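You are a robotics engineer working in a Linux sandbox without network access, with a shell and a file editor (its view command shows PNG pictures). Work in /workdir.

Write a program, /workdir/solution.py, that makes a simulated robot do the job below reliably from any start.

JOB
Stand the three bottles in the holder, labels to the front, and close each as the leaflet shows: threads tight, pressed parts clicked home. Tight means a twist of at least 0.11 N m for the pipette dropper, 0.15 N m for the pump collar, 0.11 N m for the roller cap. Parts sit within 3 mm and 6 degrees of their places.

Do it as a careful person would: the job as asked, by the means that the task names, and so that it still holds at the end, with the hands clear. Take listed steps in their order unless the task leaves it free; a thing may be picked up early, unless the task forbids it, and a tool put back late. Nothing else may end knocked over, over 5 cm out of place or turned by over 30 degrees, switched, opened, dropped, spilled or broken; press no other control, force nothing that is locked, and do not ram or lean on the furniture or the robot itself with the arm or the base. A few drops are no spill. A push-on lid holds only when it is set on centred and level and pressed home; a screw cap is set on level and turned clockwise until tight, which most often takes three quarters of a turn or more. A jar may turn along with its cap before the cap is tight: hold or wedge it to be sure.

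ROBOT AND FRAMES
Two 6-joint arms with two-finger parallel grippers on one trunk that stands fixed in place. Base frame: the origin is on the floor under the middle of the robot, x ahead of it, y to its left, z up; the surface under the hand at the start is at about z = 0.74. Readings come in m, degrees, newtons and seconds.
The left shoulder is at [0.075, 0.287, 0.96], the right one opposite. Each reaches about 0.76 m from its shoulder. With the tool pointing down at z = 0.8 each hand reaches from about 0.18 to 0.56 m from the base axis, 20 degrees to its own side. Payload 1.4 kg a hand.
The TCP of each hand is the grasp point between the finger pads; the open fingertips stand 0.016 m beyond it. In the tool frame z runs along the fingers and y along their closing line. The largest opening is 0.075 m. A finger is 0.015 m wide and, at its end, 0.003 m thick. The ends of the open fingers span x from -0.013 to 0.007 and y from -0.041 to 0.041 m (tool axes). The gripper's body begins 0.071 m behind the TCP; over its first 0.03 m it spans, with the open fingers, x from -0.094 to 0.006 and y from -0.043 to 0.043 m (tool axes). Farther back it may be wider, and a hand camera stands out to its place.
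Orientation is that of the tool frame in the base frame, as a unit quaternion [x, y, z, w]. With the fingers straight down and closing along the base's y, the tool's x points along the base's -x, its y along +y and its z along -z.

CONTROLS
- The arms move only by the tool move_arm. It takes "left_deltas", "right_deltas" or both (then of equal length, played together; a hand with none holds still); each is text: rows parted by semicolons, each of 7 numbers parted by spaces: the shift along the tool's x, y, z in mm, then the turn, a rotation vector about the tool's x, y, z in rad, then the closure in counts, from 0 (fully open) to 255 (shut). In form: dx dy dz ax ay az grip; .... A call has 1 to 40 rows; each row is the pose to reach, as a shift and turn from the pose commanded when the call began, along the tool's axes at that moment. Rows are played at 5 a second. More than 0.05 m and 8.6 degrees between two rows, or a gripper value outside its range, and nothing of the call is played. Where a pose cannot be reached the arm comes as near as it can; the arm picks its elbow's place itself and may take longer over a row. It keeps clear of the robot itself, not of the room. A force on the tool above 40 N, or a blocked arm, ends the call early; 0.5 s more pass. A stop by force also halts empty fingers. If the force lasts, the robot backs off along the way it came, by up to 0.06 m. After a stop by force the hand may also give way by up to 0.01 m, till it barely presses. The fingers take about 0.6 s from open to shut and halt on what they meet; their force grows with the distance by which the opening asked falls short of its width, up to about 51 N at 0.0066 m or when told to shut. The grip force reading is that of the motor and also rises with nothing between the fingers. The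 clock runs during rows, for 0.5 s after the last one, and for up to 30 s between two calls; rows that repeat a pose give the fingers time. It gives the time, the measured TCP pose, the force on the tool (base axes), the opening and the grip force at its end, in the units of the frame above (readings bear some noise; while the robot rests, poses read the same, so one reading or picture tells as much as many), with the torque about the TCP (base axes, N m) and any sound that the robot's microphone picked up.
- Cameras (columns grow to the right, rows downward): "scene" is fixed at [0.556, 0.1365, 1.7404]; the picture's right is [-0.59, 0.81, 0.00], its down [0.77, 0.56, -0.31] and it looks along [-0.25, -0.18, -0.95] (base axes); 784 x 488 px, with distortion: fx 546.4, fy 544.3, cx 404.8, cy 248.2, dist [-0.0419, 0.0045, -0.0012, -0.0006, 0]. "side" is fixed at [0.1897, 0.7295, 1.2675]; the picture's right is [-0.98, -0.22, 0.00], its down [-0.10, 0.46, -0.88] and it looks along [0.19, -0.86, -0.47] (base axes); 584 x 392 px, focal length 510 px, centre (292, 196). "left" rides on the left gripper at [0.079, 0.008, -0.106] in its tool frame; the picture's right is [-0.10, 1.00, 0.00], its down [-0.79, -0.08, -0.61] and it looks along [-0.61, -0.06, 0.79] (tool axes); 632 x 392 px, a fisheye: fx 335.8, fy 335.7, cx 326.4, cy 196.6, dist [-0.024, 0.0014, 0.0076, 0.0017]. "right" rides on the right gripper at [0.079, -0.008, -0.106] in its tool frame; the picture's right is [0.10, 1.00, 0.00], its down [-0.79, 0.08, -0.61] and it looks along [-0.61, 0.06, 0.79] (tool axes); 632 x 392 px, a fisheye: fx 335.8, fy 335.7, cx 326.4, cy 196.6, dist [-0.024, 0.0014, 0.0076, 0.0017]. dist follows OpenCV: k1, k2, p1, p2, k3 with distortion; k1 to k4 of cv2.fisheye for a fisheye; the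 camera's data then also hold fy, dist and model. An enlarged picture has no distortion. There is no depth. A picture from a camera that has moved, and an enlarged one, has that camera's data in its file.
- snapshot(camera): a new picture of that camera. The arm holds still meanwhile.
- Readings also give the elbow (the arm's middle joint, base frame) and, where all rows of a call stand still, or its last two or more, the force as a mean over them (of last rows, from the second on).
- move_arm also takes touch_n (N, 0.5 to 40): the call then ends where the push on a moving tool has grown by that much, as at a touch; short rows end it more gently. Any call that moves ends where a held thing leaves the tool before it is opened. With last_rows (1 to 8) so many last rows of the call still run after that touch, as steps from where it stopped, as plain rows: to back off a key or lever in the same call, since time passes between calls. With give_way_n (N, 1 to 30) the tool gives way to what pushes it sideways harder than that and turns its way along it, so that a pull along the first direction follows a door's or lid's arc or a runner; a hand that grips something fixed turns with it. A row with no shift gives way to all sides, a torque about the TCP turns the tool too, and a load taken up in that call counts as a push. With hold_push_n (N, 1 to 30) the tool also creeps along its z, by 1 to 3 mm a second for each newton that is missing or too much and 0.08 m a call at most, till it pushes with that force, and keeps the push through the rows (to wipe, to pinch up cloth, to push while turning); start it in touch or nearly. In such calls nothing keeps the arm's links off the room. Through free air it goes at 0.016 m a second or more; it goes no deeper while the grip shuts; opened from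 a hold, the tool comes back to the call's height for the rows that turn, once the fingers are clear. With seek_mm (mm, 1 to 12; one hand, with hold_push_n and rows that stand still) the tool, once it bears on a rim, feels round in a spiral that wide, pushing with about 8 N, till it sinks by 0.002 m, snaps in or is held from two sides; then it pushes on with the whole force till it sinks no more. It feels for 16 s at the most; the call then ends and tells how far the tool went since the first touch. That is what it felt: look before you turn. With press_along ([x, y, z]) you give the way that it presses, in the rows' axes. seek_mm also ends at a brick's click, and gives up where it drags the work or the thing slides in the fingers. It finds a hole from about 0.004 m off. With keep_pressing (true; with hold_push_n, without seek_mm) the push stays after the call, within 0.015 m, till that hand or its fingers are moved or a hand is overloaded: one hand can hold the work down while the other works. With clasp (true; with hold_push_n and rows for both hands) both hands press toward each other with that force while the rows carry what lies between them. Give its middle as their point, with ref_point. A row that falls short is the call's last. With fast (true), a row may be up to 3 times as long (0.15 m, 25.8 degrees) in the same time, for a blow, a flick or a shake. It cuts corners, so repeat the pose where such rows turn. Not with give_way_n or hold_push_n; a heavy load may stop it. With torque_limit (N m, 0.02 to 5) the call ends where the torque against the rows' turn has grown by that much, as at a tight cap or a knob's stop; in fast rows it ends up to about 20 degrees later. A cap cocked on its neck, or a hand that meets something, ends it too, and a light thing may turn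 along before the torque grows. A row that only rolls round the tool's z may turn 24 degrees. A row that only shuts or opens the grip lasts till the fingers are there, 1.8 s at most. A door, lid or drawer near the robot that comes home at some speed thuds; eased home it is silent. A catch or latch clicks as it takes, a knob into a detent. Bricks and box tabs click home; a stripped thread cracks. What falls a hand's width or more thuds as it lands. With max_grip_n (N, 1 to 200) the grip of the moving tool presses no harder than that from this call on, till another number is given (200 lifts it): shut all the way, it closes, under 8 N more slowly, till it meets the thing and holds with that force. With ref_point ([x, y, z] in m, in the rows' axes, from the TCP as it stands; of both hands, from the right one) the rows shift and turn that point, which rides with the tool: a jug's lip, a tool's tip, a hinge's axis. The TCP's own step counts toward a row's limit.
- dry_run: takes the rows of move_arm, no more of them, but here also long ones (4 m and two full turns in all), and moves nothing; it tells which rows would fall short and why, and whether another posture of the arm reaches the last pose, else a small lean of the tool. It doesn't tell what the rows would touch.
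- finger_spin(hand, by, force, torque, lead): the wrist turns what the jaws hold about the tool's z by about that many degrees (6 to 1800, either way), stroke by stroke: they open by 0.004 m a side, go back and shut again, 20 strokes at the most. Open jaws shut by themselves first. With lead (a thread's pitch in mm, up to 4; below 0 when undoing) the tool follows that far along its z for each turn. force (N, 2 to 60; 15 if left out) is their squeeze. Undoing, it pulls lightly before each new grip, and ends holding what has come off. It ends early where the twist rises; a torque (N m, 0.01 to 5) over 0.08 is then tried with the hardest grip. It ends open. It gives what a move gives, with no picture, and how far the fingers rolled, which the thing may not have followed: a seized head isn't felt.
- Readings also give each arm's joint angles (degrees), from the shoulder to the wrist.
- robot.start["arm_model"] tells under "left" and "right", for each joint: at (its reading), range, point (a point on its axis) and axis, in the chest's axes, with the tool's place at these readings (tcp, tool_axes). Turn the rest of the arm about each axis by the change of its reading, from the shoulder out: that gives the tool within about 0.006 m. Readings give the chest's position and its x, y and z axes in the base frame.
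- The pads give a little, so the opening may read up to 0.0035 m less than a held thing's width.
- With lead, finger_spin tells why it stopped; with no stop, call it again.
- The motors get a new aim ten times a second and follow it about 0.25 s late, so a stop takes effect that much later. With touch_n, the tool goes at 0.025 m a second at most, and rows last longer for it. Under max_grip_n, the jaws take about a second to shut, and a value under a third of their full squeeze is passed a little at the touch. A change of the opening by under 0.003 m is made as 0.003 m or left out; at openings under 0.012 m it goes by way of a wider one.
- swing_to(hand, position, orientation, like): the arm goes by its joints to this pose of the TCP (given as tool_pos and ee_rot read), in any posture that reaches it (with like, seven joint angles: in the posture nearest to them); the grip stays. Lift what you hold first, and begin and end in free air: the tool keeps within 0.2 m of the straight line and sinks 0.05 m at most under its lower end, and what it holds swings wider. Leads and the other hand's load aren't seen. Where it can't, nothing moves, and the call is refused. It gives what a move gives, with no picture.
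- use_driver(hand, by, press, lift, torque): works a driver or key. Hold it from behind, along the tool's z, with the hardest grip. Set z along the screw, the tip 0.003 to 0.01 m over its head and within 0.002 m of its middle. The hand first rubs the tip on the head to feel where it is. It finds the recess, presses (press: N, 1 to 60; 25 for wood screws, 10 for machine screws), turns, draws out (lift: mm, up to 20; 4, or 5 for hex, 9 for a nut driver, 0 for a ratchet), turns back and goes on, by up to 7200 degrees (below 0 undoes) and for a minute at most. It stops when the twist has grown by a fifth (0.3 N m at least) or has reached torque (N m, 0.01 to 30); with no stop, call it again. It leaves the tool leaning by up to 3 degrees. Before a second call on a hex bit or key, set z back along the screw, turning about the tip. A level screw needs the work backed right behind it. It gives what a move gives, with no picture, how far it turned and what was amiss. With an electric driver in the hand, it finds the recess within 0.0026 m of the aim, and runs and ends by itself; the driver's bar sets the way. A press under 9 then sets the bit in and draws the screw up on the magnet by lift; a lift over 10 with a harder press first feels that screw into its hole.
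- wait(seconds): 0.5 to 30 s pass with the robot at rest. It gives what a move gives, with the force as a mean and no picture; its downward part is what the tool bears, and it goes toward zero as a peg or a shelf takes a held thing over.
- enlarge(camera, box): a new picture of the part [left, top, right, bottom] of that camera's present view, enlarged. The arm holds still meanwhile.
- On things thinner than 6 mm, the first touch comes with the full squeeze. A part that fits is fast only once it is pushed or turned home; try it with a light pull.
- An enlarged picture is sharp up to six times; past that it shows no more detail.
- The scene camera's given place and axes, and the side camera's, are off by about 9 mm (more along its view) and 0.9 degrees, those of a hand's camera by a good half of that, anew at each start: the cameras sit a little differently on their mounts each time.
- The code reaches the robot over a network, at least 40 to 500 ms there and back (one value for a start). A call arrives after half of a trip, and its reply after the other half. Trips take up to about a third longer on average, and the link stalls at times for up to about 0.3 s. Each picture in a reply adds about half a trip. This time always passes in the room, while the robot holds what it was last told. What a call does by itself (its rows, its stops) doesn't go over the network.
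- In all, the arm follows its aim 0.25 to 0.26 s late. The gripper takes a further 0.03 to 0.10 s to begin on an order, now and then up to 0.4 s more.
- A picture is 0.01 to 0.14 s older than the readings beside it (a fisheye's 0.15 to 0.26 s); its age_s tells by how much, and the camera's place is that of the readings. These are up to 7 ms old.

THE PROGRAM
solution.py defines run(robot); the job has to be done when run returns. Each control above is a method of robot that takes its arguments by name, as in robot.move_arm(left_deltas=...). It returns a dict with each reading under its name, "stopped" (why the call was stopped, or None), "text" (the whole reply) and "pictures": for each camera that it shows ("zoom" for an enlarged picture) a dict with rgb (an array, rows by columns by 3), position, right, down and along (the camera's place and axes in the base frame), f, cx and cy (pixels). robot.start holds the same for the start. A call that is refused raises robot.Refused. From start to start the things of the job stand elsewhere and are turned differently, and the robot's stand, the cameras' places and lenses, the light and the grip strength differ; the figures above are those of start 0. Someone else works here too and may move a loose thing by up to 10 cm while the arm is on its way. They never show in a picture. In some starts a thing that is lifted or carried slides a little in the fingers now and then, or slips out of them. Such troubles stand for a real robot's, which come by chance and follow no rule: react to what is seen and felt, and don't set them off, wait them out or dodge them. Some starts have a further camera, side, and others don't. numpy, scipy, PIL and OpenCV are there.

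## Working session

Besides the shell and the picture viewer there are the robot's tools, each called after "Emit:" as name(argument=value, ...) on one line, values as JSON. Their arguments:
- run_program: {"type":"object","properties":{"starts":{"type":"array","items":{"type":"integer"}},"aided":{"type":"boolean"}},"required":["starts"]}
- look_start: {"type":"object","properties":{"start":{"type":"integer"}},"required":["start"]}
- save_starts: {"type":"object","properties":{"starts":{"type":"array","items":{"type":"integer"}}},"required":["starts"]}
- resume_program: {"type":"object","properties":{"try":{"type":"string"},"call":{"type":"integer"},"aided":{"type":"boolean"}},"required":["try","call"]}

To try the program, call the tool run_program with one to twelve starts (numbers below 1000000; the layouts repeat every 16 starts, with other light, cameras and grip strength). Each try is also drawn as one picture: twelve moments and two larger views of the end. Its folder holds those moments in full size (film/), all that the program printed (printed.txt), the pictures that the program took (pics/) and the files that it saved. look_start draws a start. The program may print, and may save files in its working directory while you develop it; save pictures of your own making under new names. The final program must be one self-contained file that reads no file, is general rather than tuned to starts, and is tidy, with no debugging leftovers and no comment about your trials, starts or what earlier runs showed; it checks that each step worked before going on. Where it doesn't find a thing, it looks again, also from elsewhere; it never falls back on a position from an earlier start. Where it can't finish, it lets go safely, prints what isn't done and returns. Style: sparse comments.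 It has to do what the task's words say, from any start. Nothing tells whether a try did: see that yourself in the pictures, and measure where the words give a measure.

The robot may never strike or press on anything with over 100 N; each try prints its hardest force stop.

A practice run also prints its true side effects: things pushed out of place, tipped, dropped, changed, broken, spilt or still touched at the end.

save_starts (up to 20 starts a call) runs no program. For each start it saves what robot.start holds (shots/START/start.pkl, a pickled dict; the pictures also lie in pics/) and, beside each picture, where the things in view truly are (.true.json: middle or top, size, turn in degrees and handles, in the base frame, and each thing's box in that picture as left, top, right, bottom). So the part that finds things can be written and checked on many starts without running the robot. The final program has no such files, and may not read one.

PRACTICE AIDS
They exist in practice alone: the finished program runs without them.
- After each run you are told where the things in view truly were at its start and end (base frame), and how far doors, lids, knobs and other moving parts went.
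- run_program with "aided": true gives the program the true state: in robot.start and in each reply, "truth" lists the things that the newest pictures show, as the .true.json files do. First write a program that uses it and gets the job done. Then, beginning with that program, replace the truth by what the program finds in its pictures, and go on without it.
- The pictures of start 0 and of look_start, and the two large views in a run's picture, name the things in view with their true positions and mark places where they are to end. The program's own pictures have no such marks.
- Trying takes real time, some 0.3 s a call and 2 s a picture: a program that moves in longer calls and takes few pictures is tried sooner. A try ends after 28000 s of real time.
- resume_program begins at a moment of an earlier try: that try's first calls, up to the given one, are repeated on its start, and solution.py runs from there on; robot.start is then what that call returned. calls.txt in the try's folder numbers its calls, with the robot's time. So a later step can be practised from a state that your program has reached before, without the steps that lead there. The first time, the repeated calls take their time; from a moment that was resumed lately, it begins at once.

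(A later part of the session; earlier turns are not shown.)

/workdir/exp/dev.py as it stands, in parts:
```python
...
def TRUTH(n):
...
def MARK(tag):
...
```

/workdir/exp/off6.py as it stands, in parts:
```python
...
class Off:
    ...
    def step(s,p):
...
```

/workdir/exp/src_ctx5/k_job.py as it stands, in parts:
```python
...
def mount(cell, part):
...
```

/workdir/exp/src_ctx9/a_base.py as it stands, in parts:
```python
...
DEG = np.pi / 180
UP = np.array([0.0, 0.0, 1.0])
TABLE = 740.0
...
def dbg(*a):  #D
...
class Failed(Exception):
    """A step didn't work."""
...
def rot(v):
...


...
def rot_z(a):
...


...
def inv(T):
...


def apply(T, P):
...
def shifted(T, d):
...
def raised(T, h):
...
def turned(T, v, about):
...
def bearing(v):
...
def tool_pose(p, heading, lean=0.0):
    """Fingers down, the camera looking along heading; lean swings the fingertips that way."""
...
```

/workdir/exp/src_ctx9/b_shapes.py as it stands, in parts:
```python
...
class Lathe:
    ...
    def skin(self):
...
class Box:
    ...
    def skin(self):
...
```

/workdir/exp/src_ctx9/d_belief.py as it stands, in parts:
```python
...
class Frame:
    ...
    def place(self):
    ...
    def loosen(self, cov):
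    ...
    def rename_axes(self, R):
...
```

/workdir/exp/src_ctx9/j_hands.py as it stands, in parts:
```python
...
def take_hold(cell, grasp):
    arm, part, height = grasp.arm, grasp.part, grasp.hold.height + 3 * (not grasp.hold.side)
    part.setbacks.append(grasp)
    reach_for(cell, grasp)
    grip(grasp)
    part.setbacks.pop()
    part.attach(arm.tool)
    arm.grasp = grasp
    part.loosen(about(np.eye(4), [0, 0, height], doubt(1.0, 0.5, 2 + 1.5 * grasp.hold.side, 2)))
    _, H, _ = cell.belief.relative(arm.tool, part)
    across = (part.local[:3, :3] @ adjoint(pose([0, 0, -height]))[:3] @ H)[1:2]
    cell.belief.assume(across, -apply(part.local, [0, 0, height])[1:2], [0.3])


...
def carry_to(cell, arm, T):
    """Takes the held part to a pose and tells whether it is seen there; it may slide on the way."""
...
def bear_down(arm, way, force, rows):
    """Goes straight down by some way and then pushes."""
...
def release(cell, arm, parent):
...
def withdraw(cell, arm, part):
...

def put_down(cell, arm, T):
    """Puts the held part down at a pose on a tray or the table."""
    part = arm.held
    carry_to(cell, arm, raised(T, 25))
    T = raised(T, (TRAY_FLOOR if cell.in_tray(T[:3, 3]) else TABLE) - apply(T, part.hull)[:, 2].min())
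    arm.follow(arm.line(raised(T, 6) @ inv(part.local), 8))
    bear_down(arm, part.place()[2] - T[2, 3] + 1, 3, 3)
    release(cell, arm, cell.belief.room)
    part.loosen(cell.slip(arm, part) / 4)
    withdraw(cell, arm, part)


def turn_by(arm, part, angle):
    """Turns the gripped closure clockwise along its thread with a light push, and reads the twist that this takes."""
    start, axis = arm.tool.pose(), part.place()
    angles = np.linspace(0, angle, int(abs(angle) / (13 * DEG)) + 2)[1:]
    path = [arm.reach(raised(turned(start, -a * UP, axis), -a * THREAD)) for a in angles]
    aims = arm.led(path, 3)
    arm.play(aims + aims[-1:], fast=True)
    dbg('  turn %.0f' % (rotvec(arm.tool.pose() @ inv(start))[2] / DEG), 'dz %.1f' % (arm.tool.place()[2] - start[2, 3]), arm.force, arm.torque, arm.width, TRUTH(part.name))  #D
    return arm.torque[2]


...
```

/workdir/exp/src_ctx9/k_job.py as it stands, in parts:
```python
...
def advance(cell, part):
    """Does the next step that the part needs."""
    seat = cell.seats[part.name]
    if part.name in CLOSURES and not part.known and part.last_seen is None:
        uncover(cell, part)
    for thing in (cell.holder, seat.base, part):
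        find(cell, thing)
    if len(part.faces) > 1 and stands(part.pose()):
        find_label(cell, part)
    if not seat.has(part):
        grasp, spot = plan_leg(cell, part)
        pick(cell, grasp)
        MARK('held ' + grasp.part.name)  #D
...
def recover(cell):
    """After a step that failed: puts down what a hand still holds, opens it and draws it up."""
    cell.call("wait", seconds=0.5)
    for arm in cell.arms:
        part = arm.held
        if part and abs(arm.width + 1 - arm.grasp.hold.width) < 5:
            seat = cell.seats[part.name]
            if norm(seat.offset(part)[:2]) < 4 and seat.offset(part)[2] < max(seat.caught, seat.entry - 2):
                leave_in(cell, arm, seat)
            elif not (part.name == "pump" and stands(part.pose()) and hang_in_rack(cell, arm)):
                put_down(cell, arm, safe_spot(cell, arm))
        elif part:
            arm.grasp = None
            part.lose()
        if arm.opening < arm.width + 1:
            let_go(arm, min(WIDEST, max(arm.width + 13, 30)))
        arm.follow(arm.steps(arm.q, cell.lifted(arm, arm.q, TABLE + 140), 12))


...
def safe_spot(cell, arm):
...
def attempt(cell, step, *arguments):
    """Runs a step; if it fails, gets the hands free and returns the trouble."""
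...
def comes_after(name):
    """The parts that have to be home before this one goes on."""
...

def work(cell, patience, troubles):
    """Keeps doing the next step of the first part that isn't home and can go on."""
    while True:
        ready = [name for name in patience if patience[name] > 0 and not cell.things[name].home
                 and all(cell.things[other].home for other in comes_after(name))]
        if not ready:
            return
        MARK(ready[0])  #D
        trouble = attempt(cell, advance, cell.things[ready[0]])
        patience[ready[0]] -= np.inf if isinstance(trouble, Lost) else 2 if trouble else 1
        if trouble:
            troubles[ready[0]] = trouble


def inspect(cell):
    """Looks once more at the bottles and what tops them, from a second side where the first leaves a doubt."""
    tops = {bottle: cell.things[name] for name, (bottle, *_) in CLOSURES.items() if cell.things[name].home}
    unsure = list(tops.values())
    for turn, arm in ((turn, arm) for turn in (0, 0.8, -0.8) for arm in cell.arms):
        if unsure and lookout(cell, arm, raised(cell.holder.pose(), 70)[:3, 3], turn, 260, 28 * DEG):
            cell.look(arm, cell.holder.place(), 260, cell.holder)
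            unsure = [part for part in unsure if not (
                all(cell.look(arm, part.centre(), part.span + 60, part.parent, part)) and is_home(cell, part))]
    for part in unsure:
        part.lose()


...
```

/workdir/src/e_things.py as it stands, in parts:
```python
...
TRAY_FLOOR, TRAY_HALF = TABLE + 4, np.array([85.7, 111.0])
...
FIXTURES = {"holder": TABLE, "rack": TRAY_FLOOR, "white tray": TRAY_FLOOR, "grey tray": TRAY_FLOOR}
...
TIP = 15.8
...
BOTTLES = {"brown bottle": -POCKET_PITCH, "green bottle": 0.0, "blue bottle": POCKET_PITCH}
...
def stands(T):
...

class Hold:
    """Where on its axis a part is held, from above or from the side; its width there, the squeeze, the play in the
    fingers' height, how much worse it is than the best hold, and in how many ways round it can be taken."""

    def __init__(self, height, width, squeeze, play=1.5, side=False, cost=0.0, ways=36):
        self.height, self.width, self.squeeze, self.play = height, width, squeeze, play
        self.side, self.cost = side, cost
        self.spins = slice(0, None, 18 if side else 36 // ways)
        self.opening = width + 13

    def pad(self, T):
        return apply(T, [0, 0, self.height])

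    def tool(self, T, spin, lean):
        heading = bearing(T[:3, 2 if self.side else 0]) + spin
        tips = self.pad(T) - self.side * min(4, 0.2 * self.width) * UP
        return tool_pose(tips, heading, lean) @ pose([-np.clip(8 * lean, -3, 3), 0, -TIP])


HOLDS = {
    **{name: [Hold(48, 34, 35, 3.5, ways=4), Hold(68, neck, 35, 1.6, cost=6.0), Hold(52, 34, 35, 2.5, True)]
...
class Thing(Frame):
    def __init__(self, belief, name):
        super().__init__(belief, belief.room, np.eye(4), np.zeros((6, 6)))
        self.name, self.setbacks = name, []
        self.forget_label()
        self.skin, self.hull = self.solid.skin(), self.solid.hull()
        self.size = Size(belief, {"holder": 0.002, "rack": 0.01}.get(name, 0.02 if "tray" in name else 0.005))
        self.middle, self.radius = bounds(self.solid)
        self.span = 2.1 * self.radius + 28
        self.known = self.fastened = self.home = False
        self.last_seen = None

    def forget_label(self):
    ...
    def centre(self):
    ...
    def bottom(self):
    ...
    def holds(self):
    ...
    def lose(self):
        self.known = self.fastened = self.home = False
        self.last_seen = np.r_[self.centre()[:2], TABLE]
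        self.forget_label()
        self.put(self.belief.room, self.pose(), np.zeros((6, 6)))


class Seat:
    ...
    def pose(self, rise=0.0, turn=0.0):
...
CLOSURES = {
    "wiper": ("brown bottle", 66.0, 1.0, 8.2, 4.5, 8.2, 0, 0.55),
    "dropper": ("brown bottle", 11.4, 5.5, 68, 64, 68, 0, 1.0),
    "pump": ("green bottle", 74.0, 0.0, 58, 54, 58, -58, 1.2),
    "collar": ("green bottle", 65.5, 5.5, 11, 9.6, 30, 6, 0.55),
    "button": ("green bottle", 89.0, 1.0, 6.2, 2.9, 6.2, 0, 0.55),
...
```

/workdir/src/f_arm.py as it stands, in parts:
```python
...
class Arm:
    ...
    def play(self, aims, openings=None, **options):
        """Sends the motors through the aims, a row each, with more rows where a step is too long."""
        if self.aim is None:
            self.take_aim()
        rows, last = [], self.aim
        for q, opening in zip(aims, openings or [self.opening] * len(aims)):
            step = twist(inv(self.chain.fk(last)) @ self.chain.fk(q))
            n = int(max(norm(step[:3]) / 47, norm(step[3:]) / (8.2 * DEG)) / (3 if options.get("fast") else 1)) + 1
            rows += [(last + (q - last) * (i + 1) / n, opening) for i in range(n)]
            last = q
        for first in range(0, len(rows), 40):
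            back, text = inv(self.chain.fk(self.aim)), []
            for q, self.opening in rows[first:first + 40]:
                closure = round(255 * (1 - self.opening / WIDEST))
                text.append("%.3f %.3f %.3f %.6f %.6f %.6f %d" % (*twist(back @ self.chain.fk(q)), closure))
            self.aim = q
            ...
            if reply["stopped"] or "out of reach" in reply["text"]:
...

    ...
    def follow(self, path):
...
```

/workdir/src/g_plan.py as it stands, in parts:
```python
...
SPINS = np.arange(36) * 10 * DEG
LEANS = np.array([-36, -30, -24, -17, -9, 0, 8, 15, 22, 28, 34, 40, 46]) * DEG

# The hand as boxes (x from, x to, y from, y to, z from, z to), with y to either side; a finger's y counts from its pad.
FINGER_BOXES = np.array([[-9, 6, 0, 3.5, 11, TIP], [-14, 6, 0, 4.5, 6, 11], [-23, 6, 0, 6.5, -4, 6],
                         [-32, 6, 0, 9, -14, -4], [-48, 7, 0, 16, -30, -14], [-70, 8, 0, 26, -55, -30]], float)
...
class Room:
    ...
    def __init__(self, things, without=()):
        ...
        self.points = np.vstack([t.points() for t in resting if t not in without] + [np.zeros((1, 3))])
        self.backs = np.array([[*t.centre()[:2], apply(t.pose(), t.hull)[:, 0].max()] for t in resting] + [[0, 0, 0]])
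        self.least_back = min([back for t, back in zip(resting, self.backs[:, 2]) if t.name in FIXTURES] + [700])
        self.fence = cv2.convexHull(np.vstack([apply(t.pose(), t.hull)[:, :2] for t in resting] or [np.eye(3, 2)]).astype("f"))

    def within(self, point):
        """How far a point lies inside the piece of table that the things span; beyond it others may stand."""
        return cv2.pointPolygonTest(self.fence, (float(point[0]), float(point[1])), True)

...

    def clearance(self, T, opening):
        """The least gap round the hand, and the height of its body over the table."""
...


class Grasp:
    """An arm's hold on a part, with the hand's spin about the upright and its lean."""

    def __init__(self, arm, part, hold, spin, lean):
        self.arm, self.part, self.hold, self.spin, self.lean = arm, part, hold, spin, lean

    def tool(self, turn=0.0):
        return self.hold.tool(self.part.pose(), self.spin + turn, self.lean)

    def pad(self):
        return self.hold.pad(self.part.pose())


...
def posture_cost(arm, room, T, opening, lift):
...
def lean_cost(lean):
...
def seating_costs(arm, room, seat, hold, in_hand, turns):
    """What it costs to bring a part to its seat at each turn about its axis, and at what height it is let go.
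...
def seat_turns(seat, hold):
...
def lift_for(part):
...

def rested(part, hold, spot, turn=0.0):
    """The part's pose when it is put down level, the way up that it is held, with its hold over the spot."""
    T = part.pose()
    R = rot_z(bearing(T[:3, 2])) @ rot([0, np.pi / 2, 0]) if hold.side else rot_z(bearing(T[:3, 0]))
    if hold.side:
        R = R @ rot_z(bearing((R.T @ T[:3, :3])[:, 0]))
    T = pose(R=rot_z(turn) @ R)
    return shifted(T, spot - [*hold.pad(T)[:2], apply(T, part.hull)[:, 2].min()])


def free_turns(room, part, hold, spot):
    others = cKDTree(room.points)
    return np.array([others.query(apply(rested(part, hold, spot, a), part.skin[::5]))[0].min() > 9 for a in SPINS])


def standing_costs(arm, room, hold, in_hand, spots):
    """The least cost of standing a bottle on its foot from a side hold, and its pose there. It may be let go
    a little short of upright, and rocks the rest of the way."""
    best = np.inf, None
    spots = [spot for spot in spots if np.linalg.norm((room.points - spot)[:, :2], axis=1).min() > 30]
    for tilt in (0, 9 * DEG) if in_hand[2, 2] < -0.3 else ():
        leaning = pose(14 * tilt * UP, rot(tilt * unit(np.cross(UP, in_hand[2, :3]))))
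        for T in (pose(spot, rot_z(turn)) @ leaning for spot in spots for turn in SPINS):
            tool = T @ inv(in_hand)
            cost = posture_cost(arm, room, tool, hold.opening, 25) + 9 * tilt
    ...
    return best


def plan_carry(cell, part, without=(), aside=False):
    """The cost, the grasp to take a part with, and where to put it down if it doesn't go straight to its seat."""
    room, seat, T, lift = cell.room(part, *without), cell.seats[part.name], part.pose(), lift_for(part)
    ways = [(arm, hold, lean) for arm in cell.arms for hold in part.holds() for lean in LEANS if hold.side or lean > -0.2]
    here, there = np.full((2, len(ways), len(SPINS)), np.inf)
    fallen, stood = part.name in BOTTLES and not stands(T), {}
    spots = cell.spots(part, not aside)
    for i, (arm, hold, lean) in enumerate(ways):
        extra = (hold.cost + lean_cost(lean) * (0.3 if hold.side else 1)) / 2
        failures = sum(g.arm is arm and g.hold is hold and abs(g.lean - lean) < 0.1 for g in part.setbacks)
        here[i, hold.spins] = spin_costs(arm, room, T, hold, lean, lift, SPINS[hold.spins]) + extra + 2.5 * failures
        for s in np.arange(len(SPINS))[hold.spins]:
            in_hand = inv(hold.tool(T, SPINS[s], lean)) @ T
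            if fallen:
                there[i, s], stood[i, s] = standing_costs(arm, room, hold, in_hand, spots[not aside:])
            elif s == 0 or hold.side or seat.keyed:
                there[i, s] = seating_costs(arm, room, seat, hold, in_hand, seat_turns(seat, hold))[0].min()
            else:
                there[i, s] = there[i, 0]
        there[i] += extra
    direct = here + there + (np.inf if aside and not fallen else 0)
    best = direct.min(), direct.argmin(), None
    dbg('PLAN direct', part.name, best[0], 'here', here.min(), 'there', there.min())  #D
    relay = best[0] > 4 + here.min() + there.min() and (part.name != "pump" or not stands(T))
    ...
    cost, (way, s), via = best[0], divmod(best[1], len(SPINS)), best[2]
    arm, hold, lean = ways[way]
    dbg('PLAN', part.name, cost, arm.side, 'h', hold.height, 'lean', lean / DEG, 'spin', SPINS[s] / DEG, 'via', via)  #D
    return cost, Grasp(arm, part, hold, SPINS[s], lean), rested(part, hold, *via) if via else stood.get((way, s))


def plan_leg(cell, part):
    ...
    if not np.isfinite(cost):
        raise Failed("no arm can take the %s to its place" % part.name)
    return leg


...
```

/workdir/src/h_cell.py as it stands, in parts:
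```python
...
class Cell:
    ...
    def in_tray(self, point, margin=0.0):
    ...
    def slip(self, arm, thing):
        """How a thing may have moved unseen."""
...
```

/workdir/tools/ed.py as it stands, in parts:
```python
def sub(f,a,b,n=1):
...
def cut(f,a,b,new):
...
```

```bash
cd /workdir && python3 - <<'E'
import sys; sys.path.insert(0,'tools')
from ed import *
# ---- holds relative to the lying part
cut('src/e_things.py','    def tool(self, T, spin, lean):','HOLDS = {','''    def tool(self, T, spin, lean, bank=0.0):
        """From the side, the lean counts from square to the part's axis, and the bank is a roll about that axis."""
        heading = bearing(T[:3, 2 if self.side else 0]) + spin
        lean += self.side * np.cos(spin) * np.arcsin(np.clip(T[2, 2], -1, 1))
        tips = self.pad(T) - self.side * min(4, 0.2 * self.width) * UP
        tool = tool_pose(tips, heading, lean) @ pose([-np.clip(8 * lean, -3, 3), 0, -TIP])
        return turned(tool, bank * T[:3, 2], self.pad(T)) if bank else tool


''')
sub('src/e_things.py','''

class Hold:''','''

def unrolled(T):
    """A lying pose, turned about its own axis until its y is level."""
    return pose(T[:3, 3], rot_z(bearing(T[:3, 2])) @ rot([0, np.arccos(T[2, 2]), 0]))


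class Hold:''')
sub('src/e_things.py','''        self.known = self.fastened = self.home = False
        self.last_seen = None
''','''        self.known = self.fastened = self.home = self.missed = False
        self.last_seen = None
''')
sub('src/e_things.py','''        self.last_seen = np.r_[self.centre()[:2], TABLE]
''','''        self.missed, self.last_seen = True, np.r_[self.centre()[:2], TABLE]
''')
# ---- planner
cut('src/g_plan.py','class Grasp:','    def pad(self)','''class Grasp:
    """An arm's hold on a part, with the hand's spin about the upright, its lean and its bank."""

    def __init__(self, arm, part, hold, spin, lean, bank=0.0):
        self.arm, self.part, self.hold, self.spin, self.lean, self.bank = arm, part, hold, spin, lean, bank

    def tool(self, turn=0.0):
        return self.hold.tool(self.part.pose(), self.spin + turn, self.lean, self.bank)

''')
sub('src/g_plan.py','''        self.fence = cv2.convexHull(np.vstack([apply(t.pose(), t.hull)[:, :2] for t in resting] or [np.eye(3, 2)]).astype("f"))
''','''        corners = [apply(t.pose(), t.hull)[:, :2] for t in resting if t.name in FIXTURES] or [np.eye(3, 2)]
        self.fence = cv2.convexHull(np.vstack(corners).astype(np.float32))
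''')
sub('src/g_plan.py','''the piece of table that the things span; beyond it others may stand."""''','''the piece of table that holder and trays span; beyond it other things may stand."""''')
sub('src/g_plan.py','''    def clearance(self, T, opening):''','''    def blinds(self, arm, T):
        """Whether something would stand between the hand's camera and its fingers."""
        line = np.linspace(arm.mount[:3, 3], [0, 0, TIP - 6], 22)[:-3]
        return self.tree.query(apply(T, line))[0].min() < 5

    def clearance(self, T, opening):''')
sub('src/g_plan.py','''        self.backs = np.array(''','''        self.tree = cKDTree(self.points)
        self.backs = np.array(''')
cut('src/g_plan.py','def rested(','def standing_costs(','''def rested(part, hold, spot, turn=0.0):
    """The part's pose when it is put down level, the way up that it is held, with its hold over the spot."""
    heading = bearing(part.pose()[:3, 2 if hold.side else 0]) + turn
    T = pose(R=rot_z(heading) @ rot([0, hold.side * np.pi / 2, 0]))
    return shifted(T, spot - [*hold.pad(T)[:2], apply(T, part.hull)[:, 2].min()])


def free_turns(room, part, hold, spot):
    return np.array([room.tree.query(apply(rested(part, hold, spot, a), part.skin[::5]))[0].min() > 9 for a in SPINS])


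def taking_cost(room, grasp):
    """What it costs to take a part so. A lying part is taken with a bank where that is much easier."""
    arm, hold, part = grasp.arm, grasp.hold, grasp.part
    options = []
    for bank in BANKS if hold.side else BANKS[:1]:
        T = hold.tool(part.pose(), grasp.spin, grasp.lean, bank)
        cost = posture_cost(arm, room, T, hold.opening, lift_for(part)) + 16 * abs(bank)
        options.append((cost + 5 * (np.isfinite(cost) and room.blinds(arm, T)), bank))
    cost, grasp.bank = min(options)
    return cost + 2.5 * sum(g.arm is arm and g.hold is hold and abs(g.lean - grasp.lean) < 0.1 for g in part.setbacks)


''')
sub('src/g_plan.py','''
# The hand as boxes''','''BANKS = np.array([0, -16, 16, -30, 30]) * DEG

# The hand as boxes''')
cut('src/g_plan.py','def plan_carry(','    direct = here','''def plan_carry(cell, part, without=(), aside=False):
    """The cost, the grasp to take a part with, and where to put it down if it doesn't go straight to its seat."""
    room, seat, spots = cell.room(part, *without), cell.seats[part.name], cell.spots(part, not aside)
    T = part.pose() if stands(part.pose()) else unrolled(part.pose())
    ways = [(arm, hold, lean) for arm in cell.arms for hold in part.holds() for lean in LEANS if hold.side or lean > -0.2]
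    here, there = np.full((2, len(ways), len(SPINS)), np.inf)
    fallen, grasps, stood = part.name in BOTTLES and not stands(T), {}, {}
    for i, (arm, hold, lean) in enumerate(ways):
        for s in np.arange(len(SPINS))[hold.spins]:
            grasps[i, s] = Grasp(arm, part, hold, SPINS[s], lean)
            here[i, s] = taking_cost(room, grasps[i, s])
            in_hand = inv(hold.tool(T, SPINS[s], lean)) @ T
            if fallen:
                there[i, s], stood[i, s] = standing_costs(arm, room, hold, in_hand, spots[not aside:])
            elif not (seat.base.home or seat.base is cell.holder):
                there[i, s] = 0
            elif s == 0 or hold.side or seat.keyed:
                there[i, s] = seating_costs(arm, room, seat, hold, in_hand, seat_turns(seat, hold))[0].min()
            else:
                there[i, s] = there[i, 0]
        for costs in (here, there):
            costs[i] += (hold.cost + lean_cost(lean) * (0.3 if hold.side else 1)) / 2
''')
sub('src/g_plan.py','''    return cost, Grasp(arm, part, hold, SPINS[s], lean), rested(part, hold, *via) if via else stood.get((way, s))''','''    return cost, grasps[way, s], rested(part, ways[way][1], *via) if via else stood.get((way, s))''')
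sub('src/g_plan.py','''    arm, hold, lean = ways[way]
    dbg('PLAN', part.name, cost, arm.side, 'h', hold.height, 'lean', lean / DEG, 'spin', SPINS[s] / DEG, 'via', via)  #D''','''    arm, hold, lean = ways[way]  #D
    dbg('PLAN', part.name, cost, arm.side, 'h', hold.height, 'lean', round(lean / DEG), 'spin', round(SPINS[s] / DEG), 'bank', round(grasps[way, s].bank / DEG), 'via', via and (via[0], round(via[1] / DEG)))  #D''')
sub('src/g_plan.py','''raise Failed("no arm can take the %s to its place" % part.name)''','''raise Stuck("no arm can take the %s to its place" % part.name)''')
# ---- hands
sub('src/j_hands.py','''    arm.grasp = grasp
    part.loosen(''','''    arm.grasp = grasp
    if grasp.hold.side:
        part.rename_axes(rot_z(bearing(np.cos(grasp.spin) * part.local[1, :3]) - np.pi / 2))
        part.forget_label()
    part.loosen(''')
cut('src/j_hands.py','def put_down(','def turn_by(','''def put_down(cell, arm, T, anyhow=False):
    """Puts the held part down at a pose on a tray or the table."""
    part = arm.held
    carry_to(cell, arm, raised(T, 25))
    floor = TRAY_FLOOR if cell.in_tray(T[:3, 3]) else TABLE
    T = raised(T, floor - apply(T, part.hull)[:, 2].min())
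    arm.follow(arm.line(raised(T, 6) @ inv(part.local), 8))
    bear_down(arm, part.place()[2] - T[2, 3] + 1, 3, 3)
    dbg(' put down', part.bottom() - floor, arm.force, TRUTH(part.name))  #D
    if part.bottom() > floor + 9 and not anyhow:
        raise Failed("something keeps the %s from going down" % part.name)
    release(cell, arm, cell.belief.room)
    if stands(T):
        part.local = pose([*part.place()[:2], part.bottom()], rot_z(bearing(part.local[:3, 0])))
    part.loosen(cell.slip(arm, part) / 4)
    withdraw(cell, arm, part)


''')
sub('src/k_job.py','put_down(cell, arm, safe_spot(cell, arm))','put_down(cell, arm, safe_spot(cell, arm), anyhow=True)')
sub('src/f_arm.py','''        for q, opening in zip(aims, openings or [self.opening] * len(aims)):
''','''        for q, opening in zip(aims, openings or [self.opening] * len(aims)):
            q = np.clip(q, self.chain.low + 0.2 * DEG, self.chain.high - 0.2 * DEG)
''')
# ---- job
sub('src/k_job.py','''    if part.name in CLOSURES and not part.known and part.last_seen is None:
''','''    look_for_missed(cell)
    if part.name in CLOSURES and not part.known and part.last_seen is None:
''')
cut('src/k_job.py','def work(','def inspect(','''def work(cell, patience, troubles):
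    """Keeps doing the next step of the first part that isn't home and can go on. One that is stuck waits a step."""
    stuck = []
    while True:
        ready = [name for name in patience if patience[name] > 0 and not cell.things[name].home
                 and all(cell.things[other].home for other in comes_after(name))]
        if not ready:
            return
        name = min(ready, key=stuck.count)
        MARK(name)  #D
        trouble = attempt(cell, advance, cell.things[name])
        patience[name] -= np.inf if isinstance(trouble, Lost) else 2 if trouble else 1
        stuck = stuck + [name] * isinstance(trouble, Stuck) if trouble else []
        if trouble:
            troubles[name] = trouble


''')
E
grep -n "class Lost" -B4 -A4 src/a_base.py; grep -n "def safe_spot" -A12 src/k_job.py | head -3; grep -n "Grasp\|'#g'" exp/dev.py
```

```text
26-class Failed(Exception):
27-    """A step didn't work."""
28-
29-
30:class Lost(Failed):
31-    """A thing wasn't found anywhere."""
32-
33-
34-# ---------------------------------------------------------------- geometry
84:def safe_spot(cell, arm):
85-    part, hold = arm.held, arm.grasp.hold
86-    room, options = cell.room(part), []
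19:    if isinstance(v,list) and v and isinstance(v[0],Grasp): return []
22:    if isinstance(v,Grasp): return('#g',cell.arms.index(v.arm),v.part.name,HOLDS[v.part.name].index(v.hold),v.spin,v.lean)
26:    if isinstance(v,tuple) and len(v)==6 and v[0]=='#g': return Grasp(cell.arms[v[1]],cell.things[v[2]],HOLDS[v[2]][v[3]],v[4],v[5])
```

```bash
cd /workdir && wc -l src/*.py && cat src/a_base.py
```

```text
   180 src/a_base.py
   183 src/b_shapes.py
   192 src/c_vision.py
   178 src/d_belief.py
   197 src/e_things.py
   175 src/f_arm.py
   243 src/g_plan.py
   147 src/h_cell.py
   324 src/i_find.py
   354 src/j_hands.py
   158 src/k_job.py
  2331 total
"""Stands three show bottles in their holder and closes them as the leaflet shows."""
from contextlib import suppress

import cv2
import numpy as np
from scipy import ndimage
from scipy.linalg import block_diag
from scipy.spatial import cKDTree
from scipy.spatial.transform import Rotation
import pickle, time, os  #D

# Lengths are in millimetres and angles in radians; poses are 4x4 matrices.
DEG = np.pi / 180
UP = np.array([0.0, 0.0, 1.0])
TABLE = 740.0
FINGERS_DOWN = np.diag([-1.0, 1.0, -1.0])

DBG = dict(text=[], pics=[], reads=[], calls=0, npic=0, draw=[])  #D
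def dbg(*a):  #D
    np.set_printoptions(precision=2, suppress=True, linewidth=200)  #D
    with open('log.txt', 'a') as f: print('[%d]' % DBG['calls'], *[('%.3f' % x if isinstance(x, (float, np.floating)) else x) for x in a], file=f)  #D
def dump(kind, x):  #D
    with open('log.pkl', 'ab') as f: pickle.dump((kind, DBG['calls'], x), f)  #D


class Failed(Exception):
    """A step didn't work."""


class Lost(Failed):
    """A thing wasn't found anywhere."""


# ---------------------------------------------------------------- geometry

def rot(v):
    return cv2.Rodrigues(np.asarray(v, float).reshape(3, 1))[0]


def rotvec(R):
    return Rotation.from_matrix(R[:3, :3]).as_rotvec()


def rot_z(a):
    return rot([0, 0, a])


def pose(p=(0, 0, 0), R=None):
    T = np.eye(4)
    T[:3, 3] = p
    if R is not None:
        T[:3, :3] = R
    return T


def inv(T):
    return pose(-T[:3, :3].T @ T[:3, 3], T[:3, :3].T)


def apply(T, P):
    return np.asarray(P, float) @ T[:3, :3].T + T[:3, 3]


def shifted(T, d):
    return pose(T[:3, 3] + d, T[:3, :3])


def raised(T, h):
    return shifted(T, h * UP)


def turned(T, v, about):
    R = rot(v)
    return pose(about - R @ about, R) @ T


def between(A, B, s):
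    v = rotvec(B[:3, :3] @ A[:3, :3].T)
    return pose(A[:3, 3] + s * (B[:3, 3] - A[:3, 3]), rot(s * v) @ A[:3, :3])


def twist(T):
    return np.r_[T[:3, 3], rotvec(T)]


def from_twist(x):
    return pose(x[:3], rot(x[3:]))


def adjoint(T):
    A = np.zeros((6, 6))
    A[:3, :3] = A[3:, 3:] = T[:3, :3]
    A[:3, 3:] = np.cross(T[:3, 3], T[:3, :3].T).T
    return A


def norm(v):
    return float(np.linalg.norm(v))


def unit(v):
    v = np.asarray(v, float)
    return v / np.maximum(np.linalg.norm(v, axis=-1, keepdims=True), 1e-12)


def wrap(a):
    return (a + np.pi) % (2 * np.pi) - np.pi


def bearing(v):
    return float(np.arctan2(v[1], v[0]))


def tool_pose(p, heading, lean=0.0):
    """Fingers down, the camera looking along heading; lean swings the fingertips that way."""
    return pose(p, rot_z(heading) @ rot([0, -lean, 0]) @ FINGERS_DOWN)


# ---------------------------------------------------------------- kinematics

class Chain:
    """One arm: base yaw, three pitch joints, wrist yaw and roll, with the same signs for both arms."""

    def __init__(self, model, chest):
        live = [i for i, a in enumerate(model["axis"]) if any(a)]
        self.live = live
        self.zero = np.array([0, 0, 90, 90, 90, 0]) * DEG
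        at = np.array(model["at"])[live] * DEG
        self.points = (np.array(model["point"])[live] + chest) * 1000
        self.axes = unit(np.array(model["axis"])[live])
        self.rest = pose((np.array(model["tcp"]) + chest) * 1000, np.array(model["tool_axes"]).T)
        rest, self.points, axes = self.frames(self.zero - at)
        self.rest = pose(rest[:3, 3], FINGERS_DOWN)
        self.sign = np.sign(axes.sum(1))
        self.axes = np.abs(np.round(axes))
        ends = (np.array(model["range"])[live] * DEG - self.zero[:, None]) * self.sign[:, None]
        self.low, self.high = ends.min(1), ends.max(1)
        self.base = self.points[0]

    def joints(self, reading):
        return (np.array(reading)[self.live] * DEG - self.zero) * self.sign

    def frames(self, q):
        T, points, axes = np.eye(4), [], []
        for p, a, angle in zip(self.points, self.axes, q):
            points.append(apply(T, p))
            axes.append(T[:3, :3] @ a)
            R = rot(a * angle)
            T = T @ pose(p - R @ p, R)
        return T @ self.rest, np.array(points), np.array(axes)

    def fk(self, q):
        return self.frames(q)[0]

    def jacobian(self, q):
        T, points, axes = self.frames(q)
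        return np.vstack([np.cross(axes, T[:3, 3] - points).T, axes.T])

    def ik(self, T):
        P = self.points
        wrist0 = np.array([P[5, 0], P[5, 1], P[4, 2]])
        wrist = apply(T @ inv(self.rest), wrist0) - P[0]
        yaw = bearing(wrist)
        R = rot_z(-yaw) @ T[:3, :3] @ FINGERS_DOWN
        pitch, side = np.arctan2(R[0, 2], R[2, 2]), -np.arcsin(np.clip(R[1, 2], -1, 1))
        roll = np.arctan2(R[1, 0], R[1, 1])
        d = rot_z(-yaw) @ wrist + P[0] - rot([0, pitch, 0]) @ (wrist0 - P[3]) - P[1]
        upper, fore = P[2] - P[1], P[3] - P[2]
        a, b = norm(upper), norm(fore)
        c = (d[0] ** 2 + d[2] ** 2 - a * a - b * b) / (2 * a * b)
        if abs(c) > 1:
            return None
        bend = np.arccos(c)
        shoulder = np.arctan2(d[0], d[2]) - np.arctan2(b * np.sin(bend), a + b * c)
        elbow = bend - np.arctan2(fore[0], fore[2])
        return np.array([yaw, shoulder, elbow, pitch - shoulder - elbow, side, roll])

    def room(self, q):
        """How far the joints are from their ends and the elbow from being stretched."""
        return float(min((q - self.low).min(), (self.high - q).min(), q[2] + 62 * DEG))
```

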